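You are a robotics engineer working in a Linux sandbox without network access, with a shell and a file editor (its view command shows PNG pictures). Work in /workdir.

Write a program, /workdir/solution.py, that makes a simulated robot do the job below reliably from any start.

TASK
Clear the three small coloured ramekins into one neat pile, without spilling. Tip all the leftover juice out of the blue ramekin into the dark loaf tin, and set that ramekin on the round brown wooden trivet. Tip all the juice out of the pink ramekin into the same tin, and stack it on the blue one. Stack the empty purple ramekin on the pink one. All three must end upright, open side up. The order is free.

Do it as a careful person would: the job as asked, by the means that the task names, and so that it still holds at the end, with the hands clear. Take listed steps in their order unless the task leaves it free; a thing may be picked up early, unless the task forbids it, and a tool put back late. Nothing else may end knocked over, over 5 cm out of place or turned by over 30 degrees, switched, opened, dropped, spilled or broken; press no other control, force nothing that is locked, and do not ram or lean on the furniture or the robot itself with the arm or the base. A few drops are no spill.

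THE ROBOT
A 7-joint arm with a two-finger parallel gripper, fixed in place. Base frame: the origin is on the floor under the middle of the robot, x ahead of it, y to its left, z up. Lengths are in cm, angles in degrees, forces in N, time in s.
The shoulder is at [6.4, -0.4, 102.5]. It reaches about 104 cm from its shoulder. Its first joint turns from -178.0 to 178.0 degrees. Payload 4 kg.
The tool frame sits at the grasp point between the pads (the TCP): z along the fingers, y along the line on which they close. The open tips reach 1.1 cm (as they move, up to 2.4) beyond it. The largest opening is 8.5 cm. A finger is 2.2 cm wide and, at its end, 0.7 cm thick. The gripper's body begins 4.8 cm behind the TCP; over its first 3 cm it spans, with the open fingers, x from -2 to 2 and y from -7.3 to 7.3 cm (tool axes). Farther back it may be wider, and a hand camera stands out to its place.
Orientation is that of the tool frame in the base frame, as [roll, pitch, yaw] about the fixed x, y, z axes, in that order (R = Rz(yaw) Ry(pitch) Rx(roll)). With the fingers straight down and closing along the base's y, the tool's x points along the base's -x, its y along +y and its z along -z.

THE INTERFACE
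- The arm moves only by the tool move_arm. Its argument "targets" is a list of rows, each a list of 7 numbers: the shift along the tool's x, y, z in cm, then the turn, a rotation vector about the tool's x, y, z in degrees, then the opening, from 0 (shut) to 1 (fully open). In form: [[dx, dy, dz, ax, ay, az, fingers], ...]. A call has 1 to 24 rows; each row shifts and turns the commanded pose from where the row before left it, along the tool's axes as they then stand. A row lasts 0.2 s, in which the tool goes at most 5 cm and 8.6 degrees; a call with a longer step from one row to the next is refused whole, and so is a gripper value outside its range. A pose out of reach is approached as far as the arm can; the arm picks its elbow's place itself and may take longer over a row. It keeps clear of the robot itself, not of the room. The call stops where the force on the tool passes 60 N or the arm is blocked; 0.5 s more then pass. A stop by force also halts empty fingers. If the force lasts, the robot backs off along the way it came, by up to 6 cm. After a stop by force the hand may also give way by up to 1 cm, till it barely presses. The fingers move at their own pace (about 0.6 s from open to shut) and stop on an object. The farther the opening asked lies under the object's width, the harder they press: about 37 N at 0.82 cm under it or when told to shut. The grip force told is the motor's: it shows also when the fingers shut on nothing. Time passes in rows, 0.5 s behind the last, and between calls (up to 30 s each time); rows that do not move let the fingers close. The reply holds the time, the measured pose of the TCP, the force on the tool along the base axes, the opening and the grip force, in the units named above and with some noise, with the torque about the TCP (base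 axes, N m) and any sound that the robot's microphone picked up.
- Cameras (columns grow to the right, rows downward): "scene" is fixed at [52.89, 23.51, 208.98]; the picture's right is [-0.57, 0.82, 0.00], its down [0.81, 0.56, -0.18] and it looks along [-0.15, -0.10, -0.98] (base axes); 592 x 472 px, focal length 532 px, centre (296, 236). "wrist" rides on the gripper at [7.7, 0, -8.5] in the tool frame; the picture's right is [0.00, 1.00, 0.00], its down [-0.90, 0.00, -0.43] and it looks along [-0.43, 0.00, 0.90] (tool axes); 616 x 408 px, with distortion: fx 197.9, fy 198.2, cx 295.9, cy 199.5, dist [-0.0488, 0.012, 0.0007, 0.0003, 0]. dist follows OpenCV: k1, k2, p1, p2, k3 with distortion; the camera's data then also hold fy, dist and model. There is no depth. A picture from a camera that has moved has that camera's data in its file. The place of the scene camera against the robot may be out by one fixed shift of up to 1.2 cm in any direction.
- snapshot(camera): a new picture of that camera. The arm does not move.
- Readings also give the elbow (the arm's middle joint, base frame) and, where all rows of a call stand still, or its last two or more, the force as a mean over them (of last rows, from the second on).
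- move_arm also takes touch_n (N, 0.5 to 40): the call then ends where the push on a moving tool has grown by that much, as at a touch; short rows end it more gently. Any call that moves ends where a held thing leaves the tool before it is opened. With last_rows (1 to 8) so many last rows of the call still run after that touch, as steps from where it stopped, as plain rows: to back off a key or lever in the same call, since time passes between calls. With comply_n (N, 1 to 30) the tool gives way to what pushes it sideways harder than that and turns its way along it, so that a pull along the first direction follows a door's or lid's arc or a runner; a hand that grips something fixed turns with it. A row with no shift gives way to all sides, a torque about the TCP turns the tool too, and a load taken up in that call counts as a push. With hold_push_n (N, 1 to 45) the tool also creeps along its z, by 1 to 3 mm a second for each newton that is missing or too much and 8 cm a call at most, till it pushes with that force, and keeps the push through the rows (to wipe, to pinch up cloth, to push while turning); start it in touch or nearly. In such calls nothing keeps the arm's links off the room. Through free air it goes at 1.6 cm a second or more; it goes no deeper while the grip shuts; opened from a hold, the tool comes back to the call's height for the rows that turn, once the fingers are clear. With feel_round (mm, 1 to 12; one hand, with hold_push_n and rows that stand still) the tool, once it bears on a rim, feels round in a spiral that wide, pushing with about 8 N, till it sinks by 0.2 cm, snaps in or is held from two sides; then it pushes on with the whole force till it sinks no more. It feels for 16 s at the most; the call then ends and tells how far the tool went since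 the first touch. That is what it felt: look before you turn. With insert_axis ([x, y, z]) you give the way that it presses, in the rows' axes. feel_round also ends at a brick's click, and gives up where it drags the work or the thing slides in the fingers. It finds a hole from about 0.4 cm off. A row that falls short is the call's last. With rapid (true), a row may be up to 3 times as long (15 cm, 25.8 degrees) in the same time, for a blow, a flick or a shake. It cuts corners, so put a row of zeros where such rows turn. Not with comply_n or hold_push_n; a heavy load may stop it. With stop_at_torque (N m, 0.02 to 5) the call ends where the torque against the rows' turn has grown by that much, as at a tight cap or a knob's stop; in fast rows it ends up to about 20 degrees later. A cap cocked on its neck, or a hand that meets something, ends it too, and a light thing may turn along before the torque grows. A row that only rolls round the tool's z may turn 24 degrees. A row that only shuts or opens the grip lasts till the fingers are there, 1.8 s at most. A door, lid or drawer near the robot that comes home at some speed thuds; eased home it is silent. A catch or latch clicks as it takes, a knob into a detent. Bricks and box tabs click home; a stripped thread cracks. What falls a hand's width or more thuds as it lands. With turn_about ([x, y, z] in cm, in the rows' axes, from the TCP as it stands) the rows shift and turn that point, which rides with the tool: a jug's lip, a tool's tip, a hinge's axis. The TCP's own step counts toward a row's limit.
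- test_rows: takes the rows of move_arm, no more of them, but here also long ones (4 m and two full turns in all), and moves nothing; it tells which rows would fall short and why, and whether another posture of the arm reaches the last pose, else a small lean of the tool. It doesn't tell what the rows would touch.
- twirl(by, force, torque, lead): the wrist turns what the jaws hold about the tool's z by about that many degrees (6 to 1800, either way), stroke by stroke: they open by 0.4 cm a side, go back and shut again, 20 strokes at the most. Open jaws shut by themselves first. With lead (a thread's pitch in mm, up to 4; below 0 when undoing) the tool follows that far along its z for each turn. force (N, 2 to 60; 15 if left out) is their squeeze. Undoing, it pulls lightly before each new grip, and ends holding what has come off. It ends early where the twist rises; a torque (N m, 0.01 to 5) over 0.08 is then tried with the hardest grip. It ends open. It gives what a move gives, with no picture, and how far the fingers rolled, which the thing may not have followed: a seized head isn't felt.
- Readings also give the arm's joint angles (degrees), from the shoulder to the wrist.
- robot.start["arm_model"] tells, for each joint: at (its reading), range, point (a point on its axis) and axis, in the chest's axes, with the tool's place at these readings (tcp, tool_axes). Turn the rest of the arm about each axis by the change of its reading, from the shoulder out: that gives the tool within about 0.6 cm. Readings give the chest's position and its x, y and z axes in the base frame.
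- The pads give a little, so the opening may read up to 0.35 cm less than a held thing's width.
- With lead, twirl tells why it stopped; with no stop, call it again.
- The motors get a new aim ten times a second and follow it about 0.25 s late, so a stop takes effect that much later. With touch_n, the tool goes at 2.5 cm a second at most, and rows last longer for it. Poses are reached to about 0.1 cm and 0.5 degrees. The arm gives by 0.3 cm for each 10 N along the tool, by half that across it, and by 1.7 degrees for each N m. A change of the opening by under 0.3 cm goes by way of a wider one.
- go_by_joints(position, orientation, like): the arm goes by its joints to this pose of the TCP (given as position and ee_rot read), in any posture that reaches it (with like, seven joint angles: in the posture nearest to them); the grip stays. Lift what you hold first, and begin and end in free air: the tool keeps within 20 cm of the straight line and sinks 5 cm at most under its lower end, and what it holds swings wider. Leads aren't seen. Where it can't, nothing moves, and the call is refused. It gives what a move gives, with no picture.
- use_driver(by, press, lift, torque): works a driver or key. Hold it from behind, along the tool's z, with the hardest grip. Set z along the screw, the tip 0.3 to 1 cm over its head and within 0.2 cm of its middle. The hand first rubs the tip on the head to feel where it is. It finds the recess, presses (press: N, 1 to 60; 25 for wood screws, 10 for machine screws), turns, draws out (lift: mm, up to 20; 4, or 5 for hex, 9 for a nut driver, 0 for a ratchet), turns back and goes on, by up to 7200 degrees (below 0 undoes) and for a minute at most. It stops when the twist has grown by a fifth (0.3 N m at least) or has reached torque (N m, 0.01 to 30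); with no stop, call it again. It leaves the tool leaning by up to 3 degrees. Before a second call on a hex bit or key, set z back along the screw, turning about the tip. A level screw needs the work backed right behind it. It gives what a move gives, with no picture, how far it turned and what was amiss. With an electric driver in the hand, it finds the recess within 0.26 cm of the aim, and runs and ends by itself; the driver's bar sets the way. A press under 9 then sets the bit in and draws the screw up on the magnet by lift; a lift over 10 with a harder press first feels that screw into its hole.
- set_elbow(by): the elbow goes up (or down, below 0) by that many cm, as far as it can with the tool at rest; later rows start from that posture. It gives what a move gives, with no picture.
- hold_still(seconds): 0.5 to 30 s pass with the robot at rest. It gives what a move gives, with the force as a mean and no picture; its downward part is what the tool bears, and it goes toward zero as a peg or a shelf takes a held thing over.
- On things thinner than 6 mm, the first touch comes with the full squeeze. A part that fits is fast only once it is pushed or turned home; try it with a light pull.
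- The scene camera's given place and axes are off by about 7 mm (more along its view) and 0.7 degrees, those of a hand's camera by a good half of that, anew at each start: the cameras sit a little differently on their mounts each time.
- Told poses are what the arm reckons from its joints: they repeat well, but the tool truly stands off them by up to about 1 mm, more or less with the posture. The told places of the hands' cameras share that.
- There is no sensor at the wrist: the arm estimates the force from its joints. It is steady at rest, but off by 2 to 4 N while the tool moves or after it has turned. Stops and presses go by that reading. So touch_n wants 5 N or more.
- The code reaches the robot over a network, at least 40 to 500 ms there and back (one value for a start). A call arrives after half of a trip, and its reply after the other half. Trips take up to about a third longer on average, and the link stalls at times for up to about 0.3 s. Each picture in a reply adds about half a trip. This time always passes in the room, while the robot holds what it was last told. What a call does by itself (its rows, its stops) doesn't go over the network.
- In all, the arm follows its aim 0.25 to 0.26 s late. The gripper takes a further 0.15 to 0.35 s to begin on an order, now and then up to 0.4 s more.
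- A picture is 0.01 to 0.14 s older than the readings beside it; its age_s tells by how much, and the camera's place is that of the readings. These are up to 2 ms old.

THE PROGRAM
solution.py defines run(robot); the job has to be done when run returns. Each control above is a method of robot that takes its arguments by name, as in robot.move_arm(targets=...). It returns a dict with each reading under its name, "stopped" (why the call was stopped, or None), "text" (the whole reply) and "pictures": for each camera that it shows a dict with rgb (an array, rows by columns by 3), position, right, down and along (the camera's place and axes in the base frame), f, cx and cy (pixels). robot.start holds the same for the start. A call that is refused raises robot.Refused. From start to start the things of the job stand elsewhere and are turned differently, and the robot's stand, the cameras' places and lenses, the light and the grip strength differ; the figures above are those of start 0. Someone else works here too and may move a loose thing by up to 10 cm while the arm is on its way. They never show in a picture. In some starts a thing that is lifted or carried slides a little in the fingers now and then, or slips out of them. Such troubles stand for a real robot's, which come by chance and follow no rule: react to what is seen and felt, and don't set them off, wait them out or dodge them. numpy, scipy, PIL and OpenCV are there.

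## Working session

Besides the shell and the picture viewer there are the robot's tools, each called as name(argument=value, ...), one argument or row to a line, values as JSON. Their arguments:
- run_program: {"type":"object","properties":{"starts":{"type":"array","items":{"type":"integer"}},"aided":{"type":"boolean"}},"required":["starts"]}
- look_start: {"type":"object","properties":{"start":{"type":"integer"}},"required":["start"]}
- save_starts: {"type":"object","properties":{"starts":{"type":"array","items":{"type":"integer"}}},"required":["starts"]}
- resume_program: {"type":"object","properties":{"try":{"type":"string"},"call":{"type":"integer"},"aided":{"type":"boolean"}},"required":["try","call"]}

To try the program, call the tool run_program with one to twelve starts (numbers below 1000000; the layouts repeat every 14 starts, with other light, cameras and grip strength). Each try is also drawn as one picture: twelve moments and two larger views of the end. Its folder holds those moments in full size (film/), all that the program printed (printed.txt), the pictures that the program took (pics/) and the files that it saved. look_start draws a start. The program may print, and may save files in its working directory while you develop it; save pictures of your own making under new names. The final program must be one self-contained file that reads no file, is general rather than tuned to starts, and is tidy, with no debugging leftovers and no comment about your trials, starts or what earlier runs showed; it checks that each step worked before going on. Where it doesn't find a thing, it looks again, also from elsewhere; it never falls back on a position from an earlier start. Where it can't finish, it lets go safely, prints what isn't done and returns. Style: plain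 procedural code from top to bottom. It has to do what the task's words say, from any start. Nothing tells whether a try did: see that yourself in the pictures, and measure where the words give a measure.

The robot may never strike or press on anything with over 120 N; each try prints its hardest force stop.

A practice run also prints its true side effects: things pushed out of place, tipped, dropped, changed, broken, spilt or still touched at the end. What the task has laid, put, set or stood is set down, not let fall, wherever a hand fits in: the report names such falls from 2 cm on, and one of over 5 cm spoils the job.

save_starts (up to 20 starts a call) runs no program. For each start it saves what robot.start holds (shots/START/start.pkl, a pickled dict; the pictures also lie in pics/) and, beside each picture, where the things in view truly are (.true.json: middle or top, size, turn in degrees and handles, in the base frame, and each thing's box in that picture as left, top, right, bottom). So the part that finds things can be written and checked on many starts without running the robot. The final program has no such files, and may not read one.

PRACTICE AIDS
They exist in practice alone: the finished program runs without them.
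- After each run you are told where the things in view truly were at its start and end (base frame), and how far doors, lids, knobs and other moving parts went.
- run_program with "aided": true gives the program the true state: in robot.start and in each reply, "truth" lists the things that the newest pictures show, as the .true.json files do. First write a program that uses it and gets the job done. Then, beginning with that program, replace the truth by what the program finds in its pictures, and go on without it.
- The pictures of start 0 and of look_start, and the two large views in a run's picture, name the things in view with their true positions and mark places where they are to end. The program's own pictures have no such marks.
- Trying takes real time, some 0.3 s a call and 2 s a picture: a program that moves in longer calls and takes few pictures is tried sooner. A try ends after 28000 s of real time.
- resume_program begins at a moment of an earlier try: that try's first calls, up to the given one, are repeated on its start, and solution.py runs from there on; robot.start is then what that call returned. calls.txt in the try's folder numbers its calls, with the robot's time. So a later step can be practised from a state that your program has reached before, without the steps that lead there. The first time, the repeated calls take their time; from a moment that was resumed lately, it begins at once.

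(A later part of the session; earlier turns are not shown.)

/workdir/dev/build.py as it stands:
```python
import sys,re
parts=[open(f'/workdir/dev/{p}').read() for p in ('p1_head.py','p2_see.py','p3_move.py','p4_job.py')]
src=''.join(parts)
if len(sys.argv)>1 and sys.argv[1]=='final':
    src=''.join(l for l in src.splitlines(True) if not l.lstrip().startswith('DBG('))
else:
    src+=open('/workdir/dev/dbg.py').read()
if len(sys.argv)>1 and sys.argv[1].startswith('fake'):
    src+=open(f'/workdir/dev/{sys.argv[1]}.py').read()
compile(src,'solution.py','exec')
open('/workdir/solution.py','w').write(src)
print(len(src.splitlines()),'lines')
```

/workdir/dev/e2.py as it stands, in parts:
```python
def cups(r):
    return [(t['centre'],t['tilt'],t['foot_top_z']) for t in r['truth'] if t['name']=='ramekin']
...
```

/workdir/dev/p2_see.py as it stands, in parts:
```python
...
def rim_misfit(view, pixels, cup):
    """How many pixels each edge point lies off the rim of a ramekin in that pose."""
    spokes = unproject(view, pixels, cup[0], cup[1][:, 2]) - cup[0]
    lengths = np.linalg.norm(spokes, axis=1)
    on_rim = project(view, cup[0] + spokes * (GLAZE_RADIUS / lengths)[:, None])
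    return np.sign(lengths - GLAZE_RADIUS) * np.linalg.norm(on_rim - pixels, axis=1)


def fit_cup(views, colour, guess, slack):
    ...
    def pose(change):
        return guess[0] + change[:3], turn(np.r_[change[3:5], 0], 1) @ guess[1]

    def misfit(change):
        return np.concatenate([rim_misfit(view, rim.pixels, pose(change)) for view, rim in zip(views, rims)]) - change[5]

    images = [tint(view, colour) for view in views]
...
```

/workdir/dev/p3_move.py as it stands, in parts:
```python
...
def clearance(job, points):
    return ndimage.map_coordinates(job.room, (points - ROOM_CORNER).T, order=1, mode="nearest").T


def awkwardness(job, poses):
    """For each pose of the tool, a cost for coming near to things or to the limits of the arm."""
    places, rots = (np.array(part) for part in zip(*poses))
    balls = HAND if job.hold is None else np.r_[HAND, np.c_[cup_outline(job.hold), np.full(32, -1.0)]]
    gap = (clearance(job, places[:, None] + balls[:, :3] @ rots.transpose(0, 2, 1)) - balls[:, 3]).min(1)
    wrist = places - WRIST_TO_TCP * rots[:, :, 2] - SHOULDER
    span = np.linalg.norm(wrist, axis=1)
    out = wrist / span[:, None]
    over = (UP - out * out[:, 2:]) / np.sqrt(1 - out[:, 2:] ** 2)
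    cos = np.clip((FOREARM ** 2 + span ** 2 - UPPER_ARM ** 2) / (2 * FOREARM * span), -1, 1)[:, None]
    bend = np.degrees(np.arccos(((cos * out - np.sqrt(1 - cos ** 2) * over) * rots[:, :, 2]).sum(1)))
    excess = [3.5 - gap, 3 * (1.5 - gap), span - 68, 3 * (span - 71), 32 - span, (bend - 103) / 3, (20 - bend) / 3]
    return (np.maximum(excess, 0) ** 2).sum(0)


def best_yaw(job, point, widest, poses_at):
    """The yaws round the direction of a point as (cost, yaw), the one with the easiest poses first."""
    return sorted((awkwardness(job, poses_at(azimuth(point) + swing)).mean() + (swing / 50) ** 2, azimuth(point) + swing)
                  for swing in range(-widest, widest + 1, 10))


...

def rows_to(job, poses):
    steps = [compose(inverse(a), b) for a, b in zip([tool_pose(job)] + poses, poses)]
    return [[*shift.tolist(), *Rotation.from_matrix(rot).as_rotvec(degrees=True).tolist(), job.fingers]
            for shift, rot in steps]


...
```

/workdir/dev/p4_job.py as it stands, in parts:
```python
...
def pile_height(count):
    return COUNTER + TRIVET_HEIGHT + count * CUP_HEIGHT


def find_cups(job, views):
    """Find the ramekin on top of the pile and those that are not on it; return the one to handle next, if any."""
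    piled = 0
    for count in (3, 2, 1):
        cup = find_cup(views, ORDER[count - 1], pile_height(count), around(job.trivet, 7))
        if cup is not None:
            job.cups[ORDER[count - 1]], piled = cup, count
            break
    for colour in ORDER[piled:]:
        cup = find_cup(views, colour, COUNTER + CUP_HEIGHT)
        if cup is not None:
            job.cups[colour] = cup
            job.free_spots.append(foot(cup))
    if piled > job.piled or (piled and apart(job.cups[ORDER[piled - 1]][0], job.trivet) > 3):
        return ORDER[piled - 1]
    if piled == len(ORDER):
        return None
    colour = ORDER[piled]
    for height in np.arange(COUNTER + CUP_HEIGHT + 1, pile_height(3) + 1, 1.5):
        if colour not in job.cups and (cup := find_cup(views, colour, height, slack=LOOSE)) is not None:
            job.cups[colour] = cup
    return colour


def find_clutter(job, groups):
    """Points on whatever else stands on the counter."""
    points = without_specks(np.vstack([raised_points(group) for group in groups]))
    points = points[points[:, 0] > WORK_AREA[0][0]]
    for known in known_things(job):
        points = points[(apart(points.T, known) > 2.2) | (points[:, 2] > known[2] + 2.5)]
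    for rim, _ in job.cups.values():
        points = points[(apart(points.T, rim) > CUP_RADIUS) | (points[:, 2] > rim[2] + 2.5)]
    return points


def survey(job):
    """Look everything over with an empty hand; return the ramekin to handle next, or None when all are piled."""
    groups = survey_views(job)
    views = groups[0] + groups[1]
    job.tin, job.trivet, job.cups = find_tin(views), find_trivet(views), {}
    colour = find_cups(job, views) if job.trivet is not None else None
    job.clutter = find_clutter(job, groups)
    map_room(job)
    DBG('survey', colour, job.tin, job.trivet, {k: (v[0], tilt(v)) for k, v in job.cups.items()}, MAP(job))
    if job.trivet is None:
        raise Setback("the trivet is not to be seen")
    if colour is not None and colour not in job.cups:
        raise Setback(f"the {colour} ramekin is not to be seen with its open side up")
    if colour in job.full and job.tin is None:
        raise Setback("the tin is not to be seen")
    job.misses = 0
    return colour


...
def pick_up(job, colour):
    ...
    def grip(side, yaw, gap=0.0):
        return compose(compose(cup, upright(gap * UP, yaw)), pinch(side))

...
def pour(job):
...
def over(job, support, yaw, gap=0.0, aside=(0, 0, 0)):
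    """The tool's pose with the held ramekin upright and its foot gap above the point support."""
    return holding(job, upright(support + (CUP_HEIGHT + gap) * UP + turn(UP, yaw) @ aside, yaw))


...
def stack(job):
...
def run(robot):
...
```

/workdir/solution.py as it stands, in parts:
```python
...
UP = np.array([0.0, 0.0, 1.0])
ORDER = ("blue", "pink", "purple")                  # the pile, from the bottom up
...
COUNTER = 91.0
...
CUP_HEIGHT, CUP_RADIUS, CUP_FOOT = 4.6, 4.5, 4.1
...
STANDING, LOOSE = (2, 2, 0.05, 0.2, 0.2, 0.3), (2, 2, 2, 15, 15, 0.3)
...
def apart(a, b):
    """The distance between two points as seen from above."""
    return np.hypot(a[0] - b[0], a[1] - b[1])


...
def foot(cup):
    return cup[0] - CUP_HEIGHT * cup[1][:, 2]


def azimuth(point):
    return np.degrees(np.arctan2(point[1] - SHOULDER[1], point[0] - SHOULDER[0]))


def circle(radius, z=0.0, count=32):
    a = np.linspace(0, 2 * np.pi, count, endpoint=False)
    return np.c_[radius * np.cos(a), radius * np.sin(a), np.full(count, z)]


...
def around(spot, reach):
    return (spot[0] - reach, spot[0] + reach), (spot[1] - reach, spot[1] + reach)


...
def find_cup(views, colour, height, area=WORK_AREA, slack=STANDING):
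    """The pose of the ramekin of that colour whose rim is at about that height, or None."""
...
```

View /workdir/pics/z.png

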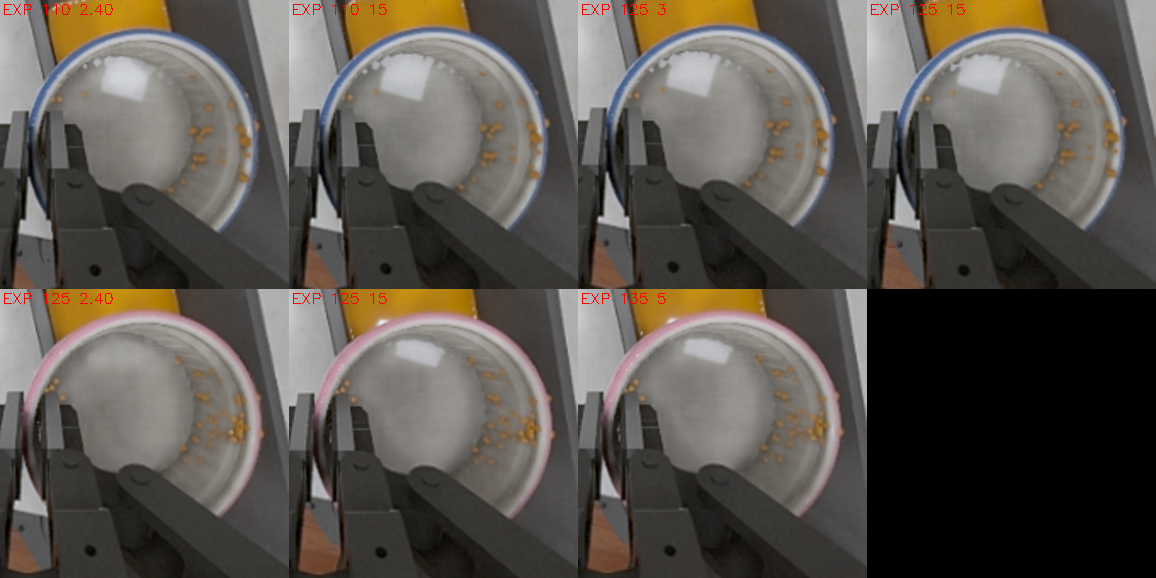

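```bash
cd /workdir/dev && python3 - <<'E'
s=open('p4_job.py').read()
old=s[s.index('def find_cups('):s.index('def find_clutter(')]
new='''def find_cups(job, views):
    """Find the ramekin on top of the pile and those that are not on it; return the one to handle next, if any."""
    piled = 0
    for count in (3, 2, 1):
        top = find_cup(views, ORDER[count - 1], pile_height(count), around(job.trivet, 7))
        if top is not None:
            job.cups[ORDER[count - 1]], piled = top, count
            break
    for colour in ORDER[piled:]:
        cup = find_cup(views, colour, COUNTER + CUP_HEIGHT)
        if cup is not None:
            job.cups[colour] = cup
    if piled > job.piled or (piled and apart(top[0], job.trivet) > 3):   # it fell there, or was pushed aside
        return ORDER[piled - 1]
    if piled == len(ORDER):
        return None
    colour = ORDER[piled]
    for height in np.arange(COUNTER + CUP_HEIGHT + 1, pile_height(3) + 1, 1.5):   # it may rest on another thing
        if colour not in job.cups and (cup := find_cup(views, colour, height, slack=LOOSE)) is not None:
            job.cups[colour] = cup
    return colour


'''
s=s.replace(old,new)
s=s.replace('''    job.clutter = find_clutter(job, groups)
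''','''    job.free_spots += [foot(cup) for cup in job.cups.values() if foot(cup)[2] < COUNTER + 0.9]
    job.clutter = find_clutter(job, groups)
''')
open('p4_job.py','w').write(s)
E
python3 build.py final && cd .. && awk 'length>120{print FILENAME": "FNR": "length}' solution.py; python3 -m pyflakes solution.py 2>&1 | head; python3 - <<'E'
import ast,re
src=open('/workdir/solution.py').read(); t=ast.parse(src)
names=[n.name for n in t.body if isinstance(n,(ast.FunctionDef,ast.ClassDef))]+[x.id for n in t.body if isinstance(n,ast.Assign) for tg in n.targets for x in ast.walk(tg) if isinstance(x,ast.Name)]
print([n for n in names if len(re.findall(r'\b'+n+r'\b',src))<2])
top=set(names)
for f in t.body:
    if isinstance(f,ast.FunctionDef):
        loc={x.id for x in ast.walk(f) if isinstance(x,ast.Name) and isinstance(x.ctx,ast.Store)}|{a.arg for x in ast.walk(f) if isinstance(x,ast.arguments) for a in x.args}
        if loc&top: print(f.name,loc&top)
E
grep -h -A1 "test_rows" runs/010_start65/calls.txt | cut -c1-250 | head -4; sed -n '/the steps of the job/,$p' solution.py
```

```text
865 lines
solution.py: 309: 121
solution.py: 464: 121
solution.py: 822: 123
python3.13: No module named pyflakes
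['run']
awkwardness {'over'}
24 50.3 s test_rows
25 53.0 s move_arm
--
103 266.0 s test_rows
# ---------------------------------------------------------------- the steps of the job

def take_working_posture(job):
    """Bring the arm into a posture with the elbow up and every joint far from its limits."""
    start = tool_pose(job)
    if start[0][2] < COUNTER + 29:
        move(job, shifted(start, (COUNTER + 30 - start[0][2]) * UP))
    job.postured = True
    job.reply = job.robot.go_by_joints(
        position=[35, 3, COUNTER + 34], like=[5, -20, 0, 85, 0, 90, 0],
        orientation=Rotation.from_matrix(leaning(LEAN)).as_euler("xyz", degrees=True).tolist())
    if job.reply["stopped"]:
        raise Setback(f"the arm did not get into its working posture ({job.reply['stopped']})")


def survey_views(job):
    """Three views each from above the near and the far part of the counter, swung aside after a miss."""
    swing = upright((0, 0, 0), (0, -22, 22, -10, 10)[job.misses % 5])
    job.misses += 1
    groups = []
    for x, lean in ((35, LEAN), (62, LEAN + 10)):
        poses = [compose(swing, (np.array([x + dx, dy, COUNTER + 35]), leaning(lean)))
                 for dx, dy in ((0, 3), (-5, 3), (0, -3))]
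        if not groups and job.room is not None:
            travel(job, poses[0])
        job.fingers = 1.0
        groups.append([])
        for pose in poses:
            move(job, pose)
            groups[-1].append(snapshot(job))
    if job.camera_shift is None:
        job.camera_shift = camera_shift(groups[0] + groups[1], tool_pose(job), job.reply["opening"])
    job.fingers = AJAR
    if job.camera_shift is None:
        raise Setback("the fingertips do not show against the counter")
    return [[calibrated(job, view) for view in group] for group in groups]


def pile_height(count):
    return COUNTER + TRIVET_HEIGHT + count * CUP_HEIGHT


def find_cups(job, views):
    """Find the ramekin on top of the pile and those that are not on it; return the one to handle next, if any."""
    piled = 0
    for count in (3, 2, 1):
        top = find_cup(views, ORDER[count - 1], pile_height(count), around(job.trivet, 7))
        if top is not None:
            job.cups[ORDER[count - 1]], piled = top, count
            break
    for colour in ORDER[piled:]:
        cup = find_cup(views, colour, COUNTER + CUP_HEIGHT)
        if cup is not None:
            job.cups[colour] = cup
    if piled > job.piled or (piled and apart(top[0], job.trivet) > 3):   # it fell there, or was pushed aside
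        return ORDER[piled - 1]
    if piled == len(ORDER):
        return None
    colour = ORDER[piled]
    for height in np.arange(COUNTER + CUP_HEIGHT + 1, pile_height(3) + 1, 1.5):   # it may rest on another thing
        if colour not in job.cups and (cup := find_cup(views, colour, height, slack=LOOSE)) is not None:
            job.cups[colour] = cup
    return colour


def find_clutter(job, groups):
    """Points on whatever else stands on the counter."""
    points = without_specks(np.vstack([raised_points(group) for group in groups]))
    points = points[points[:, 0] > WORK_AREA[0][0]]
    for known in known_things(job):
        points = points[(apart(points.T, known) > 2.2) | (points[:, 2] > known[2] + 2.5)]
    for rim, _ in job.cups.values():
        points = points[(apart(points.T, rim) > CUP_RADIUS) | (points[:, 2] > rim[2] + 2.5)]
    return points


def survey(job):
    """Look everything over with an empty hand; return the ramekin to handle next, or None when all are piled."""
    groups = survey_views(job)
    views = groups[0] + groups[1]
    job.tin, job.trivet, job.cups = find_tin(views), find_trivet(views), {}
    colour = find_cups(job, views) if job.trivet is not None else None
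    job.free_spots += [foot(cup) for cup in job.cups.values() if foot(cup)[2] < COUNTER + 0.9]
    job.clutter = find_clutter(job, groups)
    map_room(job)
    if job.trivet is None:
        raise Setback("the trivet is not to be seen")
    if colour is not None and colour not in job.cups:
        raise Setback(f"the {colour} ramekin is not to be seen with its open side up")
    if colour in job.full and job.tin is None:
        raise Setback("the tin is not to be seen")
    job.misses = 0
    return colour


def check_hold(job):
    """A ramekin that has slid far in the fingers must be put down and gripped anew."""
    place, rot = inverse(job.hold)
    meant_place, meant_rot = pinch(job.side)
    if place[2] > meant_place[2] + 0.9 or angle_between(rot, meant_rot) > 20:
        raise Setback(f"the {job.colour} ramekin has slid in the fingers")


def pick_up(job, colour):
    cup = job.cups.pop(colour)
    job.piled = min(job.piled, ORDER.index(colour))
    map_room(job)

    def grip(side, yaw, gap=0.0):
        return compose(compose(cup, upright(gap * UP, yaw)), pinch(side))

    choices = {side: best_yaw(job, cup[0], 80, lambda yaw: [grip(side, yaw, gap) for gap in (0, 3, 6, 9)])[0]
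               for side in (1, -1)}
    side = 1 if choices[1][0] < choices[-1][0] + 2 else -1
    yaw = choices[side][1]
    travel(job, grip(side, yaw, 5))
    seen = refind_cup(look(job), colour, cup)
    if seen is None or apart(seen[0], cup[0]) > 1.5:
        raise Setback(f"the {colour} ramekin is no longer where it was")
    cup = seen
    move(job, grip(side, yaw, 3.3))
    move(job, grip(side, yaw), step=0.5, touch_n=10)
    seen = refind_cup(look(job), colour, cup)
    if seen is None or apart(seen[0], cup[0]) > 0.6:
        raise Setback(f"the wall of the {colour} ramekin is not between the fingers")
    set_fingers(job, 0.0)
    if not 0.35 < job.reply["opening"] < 1.3:
        raise Setback(f"the fingers did not close on the wall of the {colour} ramekin")
    job.colour, job.side = colour, side
    job.hold = compose(inverse(tool_pose(job)), compose(cup, upright((0, 0, 0), yaw)))
    move(job, shifted(tool_pose(job), max(CARRY_HEIGHT - cup[0][2], 3) * UP), step=1.5)
    look(job)
    check_hold(job)


def pouring_pose(job, yaw, angle):
    """The tool's pose with the ramekin tipped away from the fingers, its lip over the middle of the tin."""
    rot = turn(UP, yaw) @ turn((job.side, 0, 0), angle)
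    height = COUNTER + TIN_HEIGHT + 1.8 + max(CUP_HEIGHT * np.cos(np.radians(angle)), 0.35 * (angle - 97), 0)
    return holding(job, (np.array([job.tin[0], job.tin[1], height]) + job.side * CUP_RADIUS * rot[:, 1], rot))


def go_over_tin(job):
    """Bring the held ramekin over the tin as it stands now; return the yaw to pour with."""
    for _ in range(4):
        back = turn(UP, azimuth(job.tin)) @ (-9, -7 * job.side, 0)
        travel(job, holding(job, upright(back + (job.tin[0], job.tin[1], CARRY_HEIGHT + 5), azimuth(job.tin))))
        tin = find_tin([look(job)], around(job.tin, 13))
        check_hold(job)
        if tin is None:
            raise Setback("the tin is no longer to be seen")
        job.tin = tin
        map_room(job)

        def sweep(yaw):
            return [pouring_pose(job, yaw, angle) for angle in np.linspace(0, POUR_ANGLE, 9)]

        yaw = next((yaw for _, yaw in best_yaw(job, tin, 50, sweep)
                    if "every row" in job.robot.test_rows(targets=rows_to(job, sweep(yaw)))["text"]), None)
        if yaw is None:
            raise Setback("the arm cannot tip a ramekin over the tin")
        travel(job, pouring_pose(job, yaw, 0))
        again = find_tin([look(job)], around(tin, 13))
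        check_hold(job)
        if again is not None and apart(again, tin) < 2:
            return yaw
    raise Setback("the tin does not show under the ramekin")


def pour(job):
    angles = np.r_[np.arange(0, 30, 5), np.linspace(30, POUR_ANGLE, 30)]
    for _ in range(3):
        yaw = go_over_tin(job)
        follow(job, [pouring_pose(job, yaw, angle) for angle in angles[:18]])
        follow(job, [pouring_pose(job, yaw, angle) for angle in angles[18:]])
        send(job, [[0, 0, 0, 0, 0, 0, job.fingers]] * 12)
        follow(job, [pouring_pose(job, yaw, angle) for angle in np.linspace(POUR_ANGLE, 0, 20)[1:]])
        look(job)
        if job.juice < 0.06:
            job.full.discard(job.colour)
            check_hold(job)
            return
    raise Setback(f"juice stays in the {job.colour} ramekin")


def over(job, support, yaw, gap=0.0, aside=(0, 0, 0)):
    """The tool's pose with the held ramekin upright and its foot gap above the point support."""
    return holding(job, upright(support + (CUP_HEIGHT + gap) * UP + turn(UP, yaw) @ aside, yaw))


def set_down(job, support, yaw):
    """Lower the held ramekin until it bears on the point support, let go and rise."""
    for _ in range(4):
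        move(job, over(job, support, yaw, 1.2), step=1.5)
        touched = lower_to_touch(job, 2.4)
        look(job)
        cup = compose(tool_pose(job), job.hold)
        if touched and abs(foot(cup)[2] - support[2]) < 0.6 and apart(foot(cup), support) < 0.4 and tilt(cup) < 7:
            job.hold = None
            set_fingers(job, AJAR - 0.04)
            move(job, shifted(tool_pose(job), 5.5 * UP), step=1.0)
            job.cups[job.colour] = cup
            map_room(job)
            return
        move(job, shifted(tool_pose(job), 1.5 * UP), step=1.0)
    raise Setback(f"the {job.colour} ramekin did not come to bear where it should")


def go_over_pile(job):
    """Bring the held ramekin over the pile as it stands now; return the top of the pile and the yaw."""
    level = ORDER.index(job.colour)
    support = job.trivet + level * CUP_HEIGHT * UP
    lookout = (-8.5, -5 * job.side, max(CARRY_HEIGHT - CUP_HEIGHT - support[2], 3))
    for _ in range(5):
        yaw = best_yaw(job, support, 50, lambda yaw: [over(job, support, yaw, 2.5), over(job, support, yaw, 6),
                                                      over(job, support, yaw, 0, lookout)])[0][1]
        travel(job, over(job, support, yaw, 0, lookout))
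        view = look(job)
        top = trivet = find_trivet([view], around(support, 13))
        if trivet is None:
            raise Setback("the trivet is no longer to be seen")
        if level:
            below = refind_cup(view, ORDER[level - 1], upright(trivet + level * CUP_HEIGHT * UP))
            if below is None or apart(below[0], trivet) > 2:
                job.piled = level - 1
                raise Setback(f"the {ORDER[level - 1]} ramekin is no longer in the middle of the trivet")
            top = below[0]
        moved = apart(top, support) > 2
        job.trivet, support = trivet, np.array([top[0], top[1], support[2]])
        if level:
            job.cups[ORDER[level - 1]] = upright(support)
        map_room(job)
        if moved:
            continue
        move(job, over(job, support, yaw, 3), step=2.0)
        again = find_trivet([look(job)], around(trivet, 13))
        if again is not None and apart(again, trivet) < 1.5:
            return support, yaw
    raise Setback("the pile does not show under the ramekin")


def stack(job):
    support, yaw = go_over_pile(job)
    set_down(job, support, yaw)
    cup = refind_cup(look(job), job.colour, upright(support + CUP_HEIGHT * UP))
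    if cup is None or apart(cup[0], support) > 0.6:
        raise Setback(f"the {job.colour} ramekin does not sit squarely on the pile")
    job.piled = ORDER.index(job.colour) + 1


def put_aside(job):
    """Lower the held ramekin onto the nearest clear place where a ramekin has stood."""
    rim, rot = compose(tool_pose(job), job.hold)
    rim[2] = max(rim[2] + 2, CARRY_HEIGHT)
    move(job, holding(job, upright(rim, np.degrees(np.arctan2(rot[1, 0], rot[0, 0])))), step=1.5)
    spot = min(job.free_spots, key=lambda spot: (clearance(job, spot + circle(CUP_RADIUS, 4)).min() < 2, apart(spot, rim)))
    job.free_spots = [other for other in job.free_spots if apart(other, spot) > 3] or job.free_spots
    yaw = best_yaw(job, spot, 80, lambda yaw: [over(job, spot, yaw, gap) for gap in (2, 5, 9)])[0][1]
    travel(job, over(job, spot, yaw, CARRY_HEIGHT - CUP_HEIGHT - COUNTER))
    move(job, over(job, spot, yaw, 3), step=0.5, touch_n=10)
    lower_to_touch(job, 5)
    job.hold = None


def clear_hand(job):
    """Let go of a ramekin that is still held, and take the hand up."""
    if job.hold is not None:
        put_aside(job)
    if job.fingers == 0:
        set_fingers(job, AJAR)
    if tool_pose(job)[0][2] < CARRY_HEIGHT + 6:
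        move(job, shifted(tool_pose(job), 5.5 * UP), step=1.0)


def run(robot):
    job = SimpleNamespace(robot=robot, reply=robot.start, fingers=1.0, postured=False, camera_shift=None, misses=0,
                          tin=None, trivet=None, cups={}, free_spots=[], clutter=None, room=None,
                          colour=None, side=1, hold=None, juice=0.0, full={"blue", "pink"}, piled=0)
    for _ in range(20):
        try:
            clear_hand(job)
            if not job.postured:
                take_working_posture(job)
            colour = survey(job)
            if colour is None:
                print("Done: the juice is in the tin and the three ramekins are piled on the trivet.")
                return
            pick_up(job, colour)
            if colour in job.full:
                pour(job)
            stack(job)
        except (Setback, robot.Refused) as setback:
            print(f"Setback: {setback}.")
    try:
        clear_hand(job)
    except (Setback, robot.Refused) as setback:
        print(f"Setback: {setback}.")
    print(f"Not done. Still to empty: {', '.join(sorted(job.full)) or 'none'}; "
          f"still to pile: {', '.join(ORDER[job.piled:]) or 'none'}.")
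```

```bash
cd /workdir/dev && python3 - <<'E'
s=open('p2_see.py').read()
s=s.replace('''        return np.concatenate([rim_misfit(view, rim.pixels, pose(change)) for view, rim in zip(views, rims)]) - change[5]
''','''        cup, blur = pose(change), change[5]
        return np.concatenate([rim_misfit(view, rim.pixels, cup) for view, rim in zip(views, rims)]) - blur
''')
open('p2_see.py','w').write(s)
s=open('p3_move.py').read()
s=s.replace("    over = (UP - out","    across = (UP - out").replace("np.sqrt(1 - cos ** 2) * over)","np.sqrt(1 - cos ** 2) * across)")
s=s.replace('''    return sorted((awkwardness(job, poses_at(azimuth(point) + swing)).mean() + (swing / 50) ** 2, azimuth(point) + swing)
''','''    ahead = azimuth(point)
    return sorted((awkwardness(job, poses_at(ahead + swing)).mean() + (swing / 50) ** 2, ahead + swing)
''')
s=s.replace("def best_yaw(","def ranked_yaws(")
s=s.replace('''def rows_to(job, poses):
''','''def rows_to(job, poses):
    """The rows of move_arm that lead through these poses."""
''')
open('p3_move.py','w').write(s)
s=open('p4_job.py').read()
s=s.replace("best_yaw(","ranked_yaws(")
s=s.replace('''    choices = {side: ranked_yaws(job, cup[0], 80, lambda yaw: [grip(side, yaw, gap) for gap in (0, 3, 6, 9)])[0]
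''','''    choices = {side: ranked_yaws(job, cup[0], 80, lambda yaw: [grip(side, yaw, gap) for gap in (0, 3, 6, 9)])[0]
''')
s=s.replace('''                                                      over(job, support, yaw, 0, lookout)])[0][1]''','''                                                         over(job, support, yaw, 0, lookout)])[0][1]''')
s=s.replace('''    spot = min(job.free_spots, key=lambda spot: (clearance(job, spot + circle(CUP_RADIUS, 4)).min() < 2, apart(spot, rim)))
''','''    clear = [spot for spot in job.free_spots if clearance(job, spot + circle(CUP_RADIUS, 4)).min() > 2]
    spot = min(clear or job.free_spots, key=lambda spot: apart(spot, rim))
''')
s=s.replace('''def pick_up(job, colour):
''','''def pick_up(job, colour):
    """Pinch a ramekin's wall on the side that leaves the hand most room, and lift it."""
''')
s=s.replace('''def pour(job):
''','''def pour(job):
    """Tip the held ramekin slowly over the tin, pausing half way, and let it drain until its floor is bare."""
''')
s=s.replace('''def stack(job):
''','''def stack(job):
    """Set the held ramekin on the trivet or on the one before it, and see that it sits squarely."""
''')
s=s.replace('''def run(robot):
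''','''def run(robot):
    """Look, deal with the next ramekin, and look again; after a setback, go on from what is then seen."""
''')
s=s.replace('''    job = SimpleNamespace(robot=robot, reply=robot.start, fingers=1.0, postured=False, camera_shift=None, misses=0,
                          tin=None, trivet=None, cups={}, free_spots=[], clutter=None, room=None,
                          colour=None, side=1, hold=None, juice=0.0, full={"blue", "pink"}, piled=0)
''','''    job = SimpleNamespace(
        robot=robot, reply=robot.start, fingers=1.0, postured=False, camera_shift=None, misses=0,
        tin=None, trivet=None, cups={}, free_spots=[], clutter=None, room=None,     # what stands where
        colour=None, side=1, hold=None, juice=0.0,      # the held ramekin; hold is its pose in the tool frame
        full={"blue", "pink"}, piled=0)                 # how far the job has come
''')
open('p4_job.py','w').write(s)
E
python3 build.py final && awk 'length>120{print FILENAME": "FNR": "length}' ../solution.py; python3 build.py
```

```text
875 lines
930 lines
```

run_program(
  starts=[104,106,111,113,114,115,116,119,121,122,123,126],
)

```text
start 104: the program ran to its end; ended at 256 s after 131 calls; force stops 0; side effects: none; picture: runs/011_start104/film.png
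truly, at the start (base frame, cm): ramekin middle [68.2, -1.5, 93.3], turned 177.0 degrees; loaf tin middle [52.7, 17.5, 94.5], turned -13.0 degrees; wood slice trivet top [63.0, -32.0, 92.8], turned -90.0 degrees; ramekin middle [51.7, 0.4, 93.3], turned -151.0 degrees; ramekin middle [68.4, -15.5, 93.3], turned 63.0 degrees; orange bottle cap middle [84.3, 12.3, 108.5], turned 178.0 degrees
truly, at the end (base frame, cm): ramekin middle [62.8, -32.0, 95.1], turned 162.0 degrees; loaf tin middle [52.7, 17.5, 94.5], turned -13.0 degrees; ramekin middle [62.7, -32.0, 99.7], turned 162.0 degrees; ramekin middle [62.7, -32.1, 104.3], turned 37.0 degrees; lid middle [80.3, -13.5, 114.1], turned -152.0 degrees; cream carton middle [80.3, -13.5, 102.6], turned -152.0 degrees; orange bottle cap middle [84.3, 12.3, 108.5], turned 178.0 degrees; small milk bottle middle [84.3, 12.3, 100.0], turned 178.0 degrees; orange bottle cap middle [89.0, 18.4, 108.5], turned -128.0 degrees; small milk bottle middle [89.0, 18.4, 100.0], turned -128.0 degrees; wood slice trivet middle [63.0, -32.0, 91.9], turned -90.0 degrees
truly, parts that move: blender speed dial turns from 0 (shut) to 170 (open) degrees: 0 at the start, 0 to 0 on the way, 0 at the end
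Done: the juice is in the tin and the three ramekins are piled on the trivet.

start 106: the program ran to its end; ended at 250 s after 130 calls; force stops 0; side effects: none; picture: runs/011_start106/film.png
truly, at the start (base frame, cm): ramekin middle [54.1, 9.4, 93.3], turned -23.0 degrees; loaf tin middle [50.1, 27.1, 94.5], turned -167.0 degrees; wood slice trivet top [53.0, -27.0, 92.8], turned -90.0 degrees; ramekin middle [42.9, -5.5, 93.3], turned -165.0 degrees; ramekin middle [58.5, -5.2, 93.3], turned 82.0 degrees
truly, at the end (base frame, cm): ramekin middle [53.1, -27.1, 95.1], turned -82.0 degrees; loaf tin middle [50.1, 27.1, 94.5], turned -167.0 degrees; ramekin middle [53.2, -27.1, 99.7], turned 175.0 degrees; ramekin middle [53.4, -26.9, 104.3], turned 62.0 degrees; lid middle [70.3, -8.5, 114.1], turned -152.0 degrees; cream carton middle [70.3, -8.5, 102.6], turned -152.0 degrees; orange bottle cap middle [74.3, 17.3, 108.5], turned 178.0 degrees; orange bottle cap middle [79.0, 23.4, 108.5], turned -128.0 degrees; small milk bottle middle [74.3, 17.3, 100.0], turned 178.0 degrees; blender speed dial middle [89.1, -22.4, 101.2], turned to 0.0 degrees (shut 0.0, open 170.0); small milk bottle middle [79.0, 23.4, 100.0], turned -128.0 degrees; wood slice trivet middle [53.0, -27.0, 91.9], turned -90.0 degrees
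truly, parts that move: blender speed dial turns from 0 (shut) to 170 (open) degrees: 0 at the start, 0 to 0 on the way, 0 at the end
Done: the juice is in the tin and the three ramekins are piled on the trivet.

start 111: the program ran to its end; ended at 248 s after 131 calls; force stops 0; side effects: none; picture: runs/011_start111/film.png
truly, at the start (base frame, cm): ramekin middle [75.8, 1.3, 93.3], turned 32.0 degrees; loaf tin middle [54.6, 18.7, 94.5], turned -90.0 degrees; wood slice trivet top [58.0, -32.0, 92.8], turned -90.0 degrees; ramekin middle [53.6, -0.9, 93.3], turned 92.0 degrees; ramekin middle [45.8, -13.2, 93.3], turned 58.0 degrees; lid middle [75.3, -13.5, 114.1], turned -152.0 degrees
truly, at the end (base frame, cm): ramekin middle [57.8, -32.2, 95.1], turned -40.0 degrees; loaf tin middle [54.6, 18.7, 94.5], turned -90.0 degrees; ramekin middle [57.9, -32.2, 99.7], turned -2.0 degrees; ramekin middle [58.0, -32.3, 104.3], turned 48.0 degrees; lid middle [75.3, -13.5, 114.1], turned -152.0 degrees; orange bottle cap middle [79.3, 12.3, 108.5], turned 178.0 degrees; cream carton middle [75.3, -13.5, 102.6], turned -152.0 degrees; orange bottle cap middle [84.0, 18.4, 108.5], turned -128.0 degrees; small milk bottle middle [79.3, 12.3, 100.0], turned 178.0 degrees; small milk bottle middle [84.0, 18.4, 100.0], turned -128.0 degrees; wood slice trivet middle [58.0, -32.0, 91.9], turned -90.0 degrees
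truly, parts that move: blender speed dial turns from 0 (shut) to 170 (open) degrees: 0 at the start, 0 to 0 on the way, 0 at the end; top right drawer unit drawer slides from 0 (shut) to 475 (open) mm: 0 at the start, 0 to 0 on the way, 0 at the end
Done: the juice is in the tin and the three ramekins are piled on the trivet.

start 113: the program ran to its end; ended at 278 s after 131 calls; force stops 0; side effects: none; picture: runs/011_start113/film.png
truly, at the start (base frame, cm): ramekin middle [71.0, 0.5, 93.3], turned -169.0 degrees; loaf tin middle [64.0, 20.0, 94.5], turned 16.0 degrees; wood slice trivet top [63.0, -32.0, 92.8], turned -90.0 degrees; ramekin middle [52.2, 3.7, 93.3], turned -88.0 degrees; ramekin middle [57.7, -15.3, 93.3], turned 107.0 degrees
truly, at the end (base frame, cm): ramekin middle [62.9, -32.0, 95.1], turned 171.0 degrees; loaf tin middle [64.0, 20.0, 94.5], turned 16.0 degrees; ramekin middle [62.8, -31.9, 99.7], turned -148.0 degrees; ramekin middle [62.9, -31.7, 104.3], turned 97.0 degrees; lid middle [80.3, -13.5, 114.1], turned -152.0 degrees; cream carton middle [80.3, -13.5, 102.6], turned -152.0 degrees; orange bottle cap middle [84.3, 12.3, 108.5], turned 178.0 degrees; small milk bottle middle [84.3, 12.3, 100.0], turned 178.0 degrees; orange bottle cap middle [89.0, 18.3, 108.5], turned -128.0 degrees; small milk bottle middle [89.0, 18.3, 100.0], turned -128.0 degrees; wood slice trivet middle [63.0, -32.0, 91.9], turned -90.0 degrees
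truly, parts that move: blender speed dial turns from 0 (shut) to 170 (open) degrees: 0 at the start, 0 to 0 on the way, 0 at the end
Done: the juice is in the tin and the three ramekins are piled on the trivet.

start 114: the program ran to its end; ended at 282 s after 132 calls; force stops 0; side effects: none; picture: runs/011_start114/film.png
truly, at the start (base frame, cm): ramekin middle [63.3, -17.6, 93.3], turned 74.0 degrees; loaf tin middle [45.3, 37.7, 94.5], turned 86.0 degrees; wood slice trivet top [58.0, -37.0, 92.8], turned -90.0 degrees; ramekin middle [45.3, 11.6, 93.3], turned -37.0 degrees; ramekin middle [58.3, -1.4, 93.3], turned -17.0 degrees
truly, at the end (base frame, cm): ramekin middle [57.9, -37.1, 95.1], turned 52.0 degrees; loaf tin middle [45.3, 37.7, 94.5], turned 86.0 degrees; ramekin middle [58.0, -37.2, 99.7], turned -87.0 degrees; ramekin middle [57.9, -37.1, 104.3], turned -48.0 degrees; lid middle [75.3, -18.5, 114.1], turned -152.0 degrees; orange bottle cap middle [79.3, 7.3, 108.5], turned 178.0 degrees; cream carton middle [75.3, -18.5, 102.6], turned -152.0 degrees; orange bottle cap middle [84.0, 13.4, 108.5], turned -128.0 degrees; small milk bottle middle [79.3, 7.3, 100.0], turned 178.0 degrees; small milk bottle middle [84.0, 13.4, 100.0], turned -128.0 degrees
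truly, parts that move: blender speed dial turns from 0 (shut) to 170 (open) degrees: 0 at the start, 0 to 0 on the way, 0 at the end
Done: the juice is in the tin and the three ramekins are piled on the trivet.

start 115: the program ran to its end; ended at 331 s after 153 calls; force stops 0; side effects: spilled 7 ml or g; something was spilt; picture: runs/011_start115/film.png
truly, at the start (base frame, cm): ramekin middle [66.2, -2.6, 93.3], turned -167.0 degrees; loaf tin middle [43.2, 28.9, 94.5], turned -35.0 degrees; wood slice trivet top [53.0, -37.0, 92.8], turned -90.0 degrees; ramekin middle [42.1, -6.2, 93.3], turned 111.0 degrees; ramekin middle [44.9, -20.0, 93.3], turned -85.0 degrees; lid middle [70.3, -18.5, 114.1], turned -152.0 degrees; wood slice trivet middle [53.0, -37.0, 91.9], turned -90.0 degrees; cream carton middle [70.3, -18.5, 102.6], turned -152.0 degrees
truly, at the end (base frame, cm): ramekin middle [52.9, -37.4, 95.1], turned -173.0 degrees; loaf tin middle [43.2, 28.9, 94.5], turned -35.0 degrees; wood slice trivet top [53.0, -37.0, 92.8], turned -90.0 degrees; ramekin middle [52.9, -37.5, 99.7], turned 90.0 degrees; ramekin middle [52.7, -37.7, 104.3], turned -52.0 degrees; lid middle [70.3, -18.5, 114.1], turned -152.0 degrees; orange bottle cap middle [74.3, 7.3, 108.5], turned 178.0 degrees; orange bottle cap middle [79.0, 13.4, 108.5], turned -128.0 degrees; cream carton middle [70.3, -18.5, 102.6], turned -152.0 degrees; small milk bottle middle [74.3, 7.3, 100.0], turned 178.0 degrees; small milk bottle middle [79.0, 13.4, 100.0], turned -128.0 degrees; orange bottle cap middle [85.8, 12.2, 94.1], turned -165.0 degrees
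truly, parts that move: top right drawer unit drawer slides from 0 (shut) to 475 (open) mm: 0 at the start, 0 to 0 on the way, 0 at the end; blender speed dial turns from 0 (shut) to 170 (open) degrees: 0 at the start, 0 to 0 on the way, 0 at the end
Setback: the pink ramekin slipped out of the fingers.
Done: the juice is in the tin and the three ramekins are piled on the trivet.

start 116: the program ran to its end; ended at 307 s after 130 calls; force stops 0; side effects: none; picture: runs/011_start116/film.png
truly, at the start (base frame, cm): ramekin middle [69.4, -7.1, 93.3], turned -86.0 degrees; loaf tin middle [66.0, 32.7, 94.5], turned 162.0 degrees; wood slice trivet top [63.0, -27.0, 92.8], turned -90.0 degrees; ramekin middle [47.9, 9.6, 93.3], turned -154.0 degrees; ramekin middle [52.6, -7.9, 93.3], turned 174.0 degrees
truly, at the end (base frame, cm): ramekin middle [62.9, -27.0, 95.1], turned -102.0 degrees; loaf tin middle [66.0, 32.7, 94.5], turned 162.0 degrees; ramekin middle [63.0, -27.0, 99.7], turned 173.0 degrees; ramekin middle [63.0, -27.0, 104.3], turned 160.0 degrees; lid middle [80.3, -8.5, 114.1], turned -152.0 degrees; cream carton middle [80.3, -8.5, 102.6], turned -152.0 degrees; orange bottle cap middle [84.3, 17.3, 108.5], turned 178.0 degrees; small milk bottle middle [84.3, 17.3, 100.0], turned 178.0 degrees; orange bottle cap middle [89.0, 23.4, 108.5], turned -128.0 degrees; wood slice trivet middle [63.0, -27.0, 91.9], turned -90.0 degrees
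truly, parts that move: blender speed dial turns from 0 (shut) to 170 (open) degrees: 0 at the start, 0 to 0 on the way, 0 at the end
Done: the juice is in the tin and the three ramekins are piled on the trivet.

start 119: the program ran to its end; ended at 354 s after 174 calls; force stops 0; side effects: spilled 4 ml or g; something was spilt; picture: runs/011_start119/film.png
truly, at the start (base frame, cm): ramekin middle [70.4, -4.9, 93.3], turned 166.0 degrees; loaf tin middle [44.9, 21.7, 94.5], turned 161.0 degrees; wood slice trivet top [53.0, -37.0, 92.8], turned -90.0 degrees; ramekin middle [43.5, -14.6, 93.3], turned 9.0 degrees; ramekin middle [38.2, -33.9, 93.3], turned -105.0 degrees; wood slice trivet middle [53.0, -37.0, 91.9], turned -90.0 degrees; lid middle [70.3, -18.5, 114.1], turned -152.0 degrees
truly, at the end (base frame, cm): ramekin middle [52.8, -37.1, 95.1], turned 86.0 degrees; loaf tin middle [44.9, 21.7, 94.5], turned 161.0 degrees; wood slice trivet top [53.0, -37.0, 92.8], turned -90.0 degrees; ramekin middle [52.8, -37.0, 99.7], turned -3.0 degrees; ramekin middle [53.0, -36.8, 104.3], turned -93.0 degrees; lid middle [70.3, -18.5, 114.1], turned -152.0 degrees; orange bottle cap middle [74.3, 7.3, 108.5], turned 178.0 degrees; orange bottle cap middle [79.0, 13.3, 108.5], turned -128.0 degrees; cream carton middle [70.3, -18.5, 102.6], turned -152.0 degrees; small milk bottle middle [74.3, 7.3, 100.0], turned 178.0 degrees; small milk bottle middle [79.0, 13.3, 100.0], turned -128.0 degrees; orange bottle cap middle [85.8, 12.1, 94.1], turned -165.0 degrees
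truly, parts that move: blender speed dial turns from 0 (shut) to 170 (open) degrees: 0 at the start, 0 to 0 on the way, 0 at the end
Setback: the blue ramekin slipped out of the fingers.
Setback: the purple ramekin slipped out of the fingers.
Done: the juice is in the tin and the three ramekins are piled on the trivet.

start 121: the program ran to its end; ended at 279 s after 146 calls; force stops 0; side effects: none; picture: runs/011_start121/film.png
truly, at the start (base frame, cm): ramekin middle [73.2, 0.2, 93.3], turned 93.0 degrees; loaf tin middle [43.8, 25.0, 94.5], turned -153.0 degrees; wood slice trivet top [53.0, -32.0, 92.8], turned -90.0 degrees; ramekin middle [47.4, 6.3, 93.3], turned 90.0 degrees; ramekin middle [40.7, -17.1, 93.3], turned -92.0 degrees
truly, at the end (base frame, cm): ramekin middle [52.9, -31.9, 95.1], turned 23.0 degrees; loaf tin middle [43.8, 25.0, 94.5], turned -153.0 degrees; ramekin middle [52.9, -31.8, 99.7], turned 31.0 degrees; ramekin middle [53.1, -31.8, 104.3], turned -109.0 degrees; lid middle [70.3, -13.5, 114.1], turned -152.0 degrees; orange bottle cap middle [74.3, 12.3, 108.5], turned 178.0 degrees; cream carton middle [70.3, -13.5, 102.6], turned -152.0 degrees; orange bottle cap middle [79.0, 18.3, 108.5], turned -128.0 degrees; small milk bottle middle [74.3, 12.3, 100.0], turned 178.0 degrees; small milk bottle middle [79.0, 18.3, 100.0], turned -128.0 degrees; blender speed dial middle [89.1, -27.4, 101.2], turned to 0.0 degrees (shut 0.0, open 170.0); orange bottle cap middle [85.8, 17.1, 94.1], turned -165.0 degrees
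truly, parts that move: blender speed dial turns from 0 (shut) to 170 (open) degrees: 0 at the start, 0 to 0 on the way, 0 at the end
Setback: the purple ramekin is no longer where it was.
Done: the juice is in the tin and the three ramekins are piled on the trivet.

start 122: the program ran to its end; ended at 275 s after 152 calls; force stops 0; side effects: none; picture: runs/011_start122/film.png
truly, at the start (base frame, cm): ramekin middle [59.4, 4.7, 93.3], turned 31.0 degrees; loaf tin middle [47.9, 31.5, 94.5], turned 3.0 degrees; wood slice trivet top [58.0, -32.0, 92.8], turned -90.0 degrees; ramekin middle [43.1, 2.0, 93.3], turned 46.0 degrees; ramekin middle [57.4, -10.8, 93.3], turned 131.0 degrees; lid middle [75.3, -13.5, 114.1], turned -152.0 degrees; cream carton middle [75.3, -13.5, 102.6], turned -152.0 degrees
truly, at the end (base frame, cm): ramekin middle [57.8, -31.9, 95.1], turned 5.0 degrees; loaf tin middle [47.9, 31.5, 94.5], turned 3.0 degrees; ramekin middle [57.8, -32.0, 99.7], turned 16.0 degrees; ramekin middle [57.9, -31.8, 104.3], turned 114.0 degrees; lid middle [75.3, -13.5, 114.1], turned -152.0 degrees; orange bottle cap middle [79.3, 12.3, 108.5], turned 178.0 degrees; cream carton middle [75.3, -13.5, 102.6], turned -152.0 degrees; orange bottle cap middle [84.0, 18.4, 108.5], turned -128.0 degrees; small milk bottle middle [79.3, 12.3, 100.0], turned 178.0 degrees; small milk bottle middle [84.0, 18.4, 100.0], turned -128.0 degrees; wood slice trivet middle [58.0, -32.0, 91.9], turned -90.0 degrees
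truly, parts that move: top right drawer unit drawer slides from 0 (shut) to 475 (open) mm: 0 at the start, 0 to 0 on the way, 0 at the end; second right drawer unit drawer slides from 0 (shut) to 475 (open) mm: 0 at the start, 0 to 0 on the way, 0 at the end; blender speed dial turns from 0 (shut) to 170 (open) degrees: 0 at the start, 0 to 0 on the way, 0 at the end
Setback: the blue ramekin slipped out of the fingers.
Done: the juice is in the tin and the three ramekins are piled on the trivet.

start 123: the program ran to its end; ended at 270 s after 129 calls; force stops 0; side effects: none; picture: runs/011_start123/film.png
truly, at the start (base frame, cm): ramekin middle [70.6, 7.1, 93.3], turned -11.0 degrees; loaf tin middle [48.4, 30.6, 94.5], turned 171.0 degrees; wood slice trivet top [53.0, -27.0, 92.8], turned -90.0 degrees; ramekin middle [58.4, -11.0, 93.3], turned -166.0 degrees; ramekin middle [44.3, -5.9, 93.3], turned -18.0 degrees
truly, at the end (base frame, cm): ramekin middle [52.9, -26.9, 95.1], turned -73.0 degrees; loaf tin middle [48.4, 30.6, 94.5], turned 171.0 degrees; ramekin middle [52.9, -26.8, 99.7], turned 158.0 degrees; ramekin middle [52.9, -26.8, 104.3], turned -38.0 degrees; lid middle [70.3, -8.5, 114.1], turned -152.0 degrees; cream carton middle [70.3, -8.5, 102.6], turned -152.0 degrees; orange bottle cap middle [74.3, 17.3, 108.5], turned 178.0 degrees; orange bottle cap middle [79.0, 23.3, 108.5], turned -128.0 degrees; small milk bottle middle [74.3, 17.3, 100.0], turned 178.0 degrees; small milk bottle middle [79.0, 23.3, 100.0], turned -128.0 degrees; blender speed dial middle [89.1, -22.4, 101.2], turned to 0.0 degrees (shut 0.0, open 170.0); wood slice trivet middle [53.0, -27.0, 91.9], turned -90.0 degrees
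truly, parts that move: blender speed dial turns from 0 (shut) to 170 (open) degrees: 0 at the start, 0 to 0 on the way, 0 at the end
Done: the juice is in the tin and the three ramekins are piled on the trivet.

start 126: the program ran to its end; ended at 245 s after 132 calls; force stops 0; side effects: none; picture: runs/011_start126/film.png
truly, at the start (base frame, cm): ramekin middle [71.0, -2.7, 93.3], turned 6.0 degrees; loaf tin middle [43.0, 41.7, 94.5], turned 29.0 degrees; wood slice trivet top [53.0, -32.0, 92.8], turned -90.0 degrees; ramekin middle [39.6, 4.7, 93.3], turned 154.0 degrees; ramekin middle [51.4, -11.2, 93.3], turned -146.0 degrees; lid middle [70.3, -13.5, 114.1], turned -152.0 degrees; wood slice trivet middle [53.0, -32.0, 91.9], turned -90.0 degrees; cream carton middle [70.3, -13.5, 102.6], turned -152.0 degrees
truly, at the end (base frame, cm): ramekin middle [52.9, -32.2, 95.1], turned -33.0 degrees; loaf tin middle [43.0, 41.7, 94.5], turned 29.0 degrees; ramekin middle [53.0, -32.2, 99.7], turned 58.0 degrees; ramekin middle [52.9, -32.5, 104.3], turned -164.0 degrees; lid middle [70.3, -13.5, 114.1], turned -152.0 degrees; orange bottle cap middle [74.3, 12.3, 108.5], turned 178.0 degrees; cream carton middle [70.3, -13.5, 102.6], turned -152.0 degrees; orange bottle cap middle [79.0, 18.4, 108.5], turned -128.0 degrees; small milk bottle middle [74.3, 12.3, 100.0], turned 178.0 degrees; small milk bottle middle [79.0, 18.4, 100.0], turned -128.0 degrees; blender speed dial middle [89.1, -27.4, 101.2], turned to 0.0 degrees (shut 0.0, open 170.0); orange bottle cap middle [85.8, 17.2, 94.1], turned -165.0 degrees
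truly, parts that move: blender speed dial turns from 0 (shut) to 170 (open) degrees: 0 at the start, 0 to 0 on the way, 0 at the end
Done: the juice is in the tin and the three ramekins are piled on the trivet.
```

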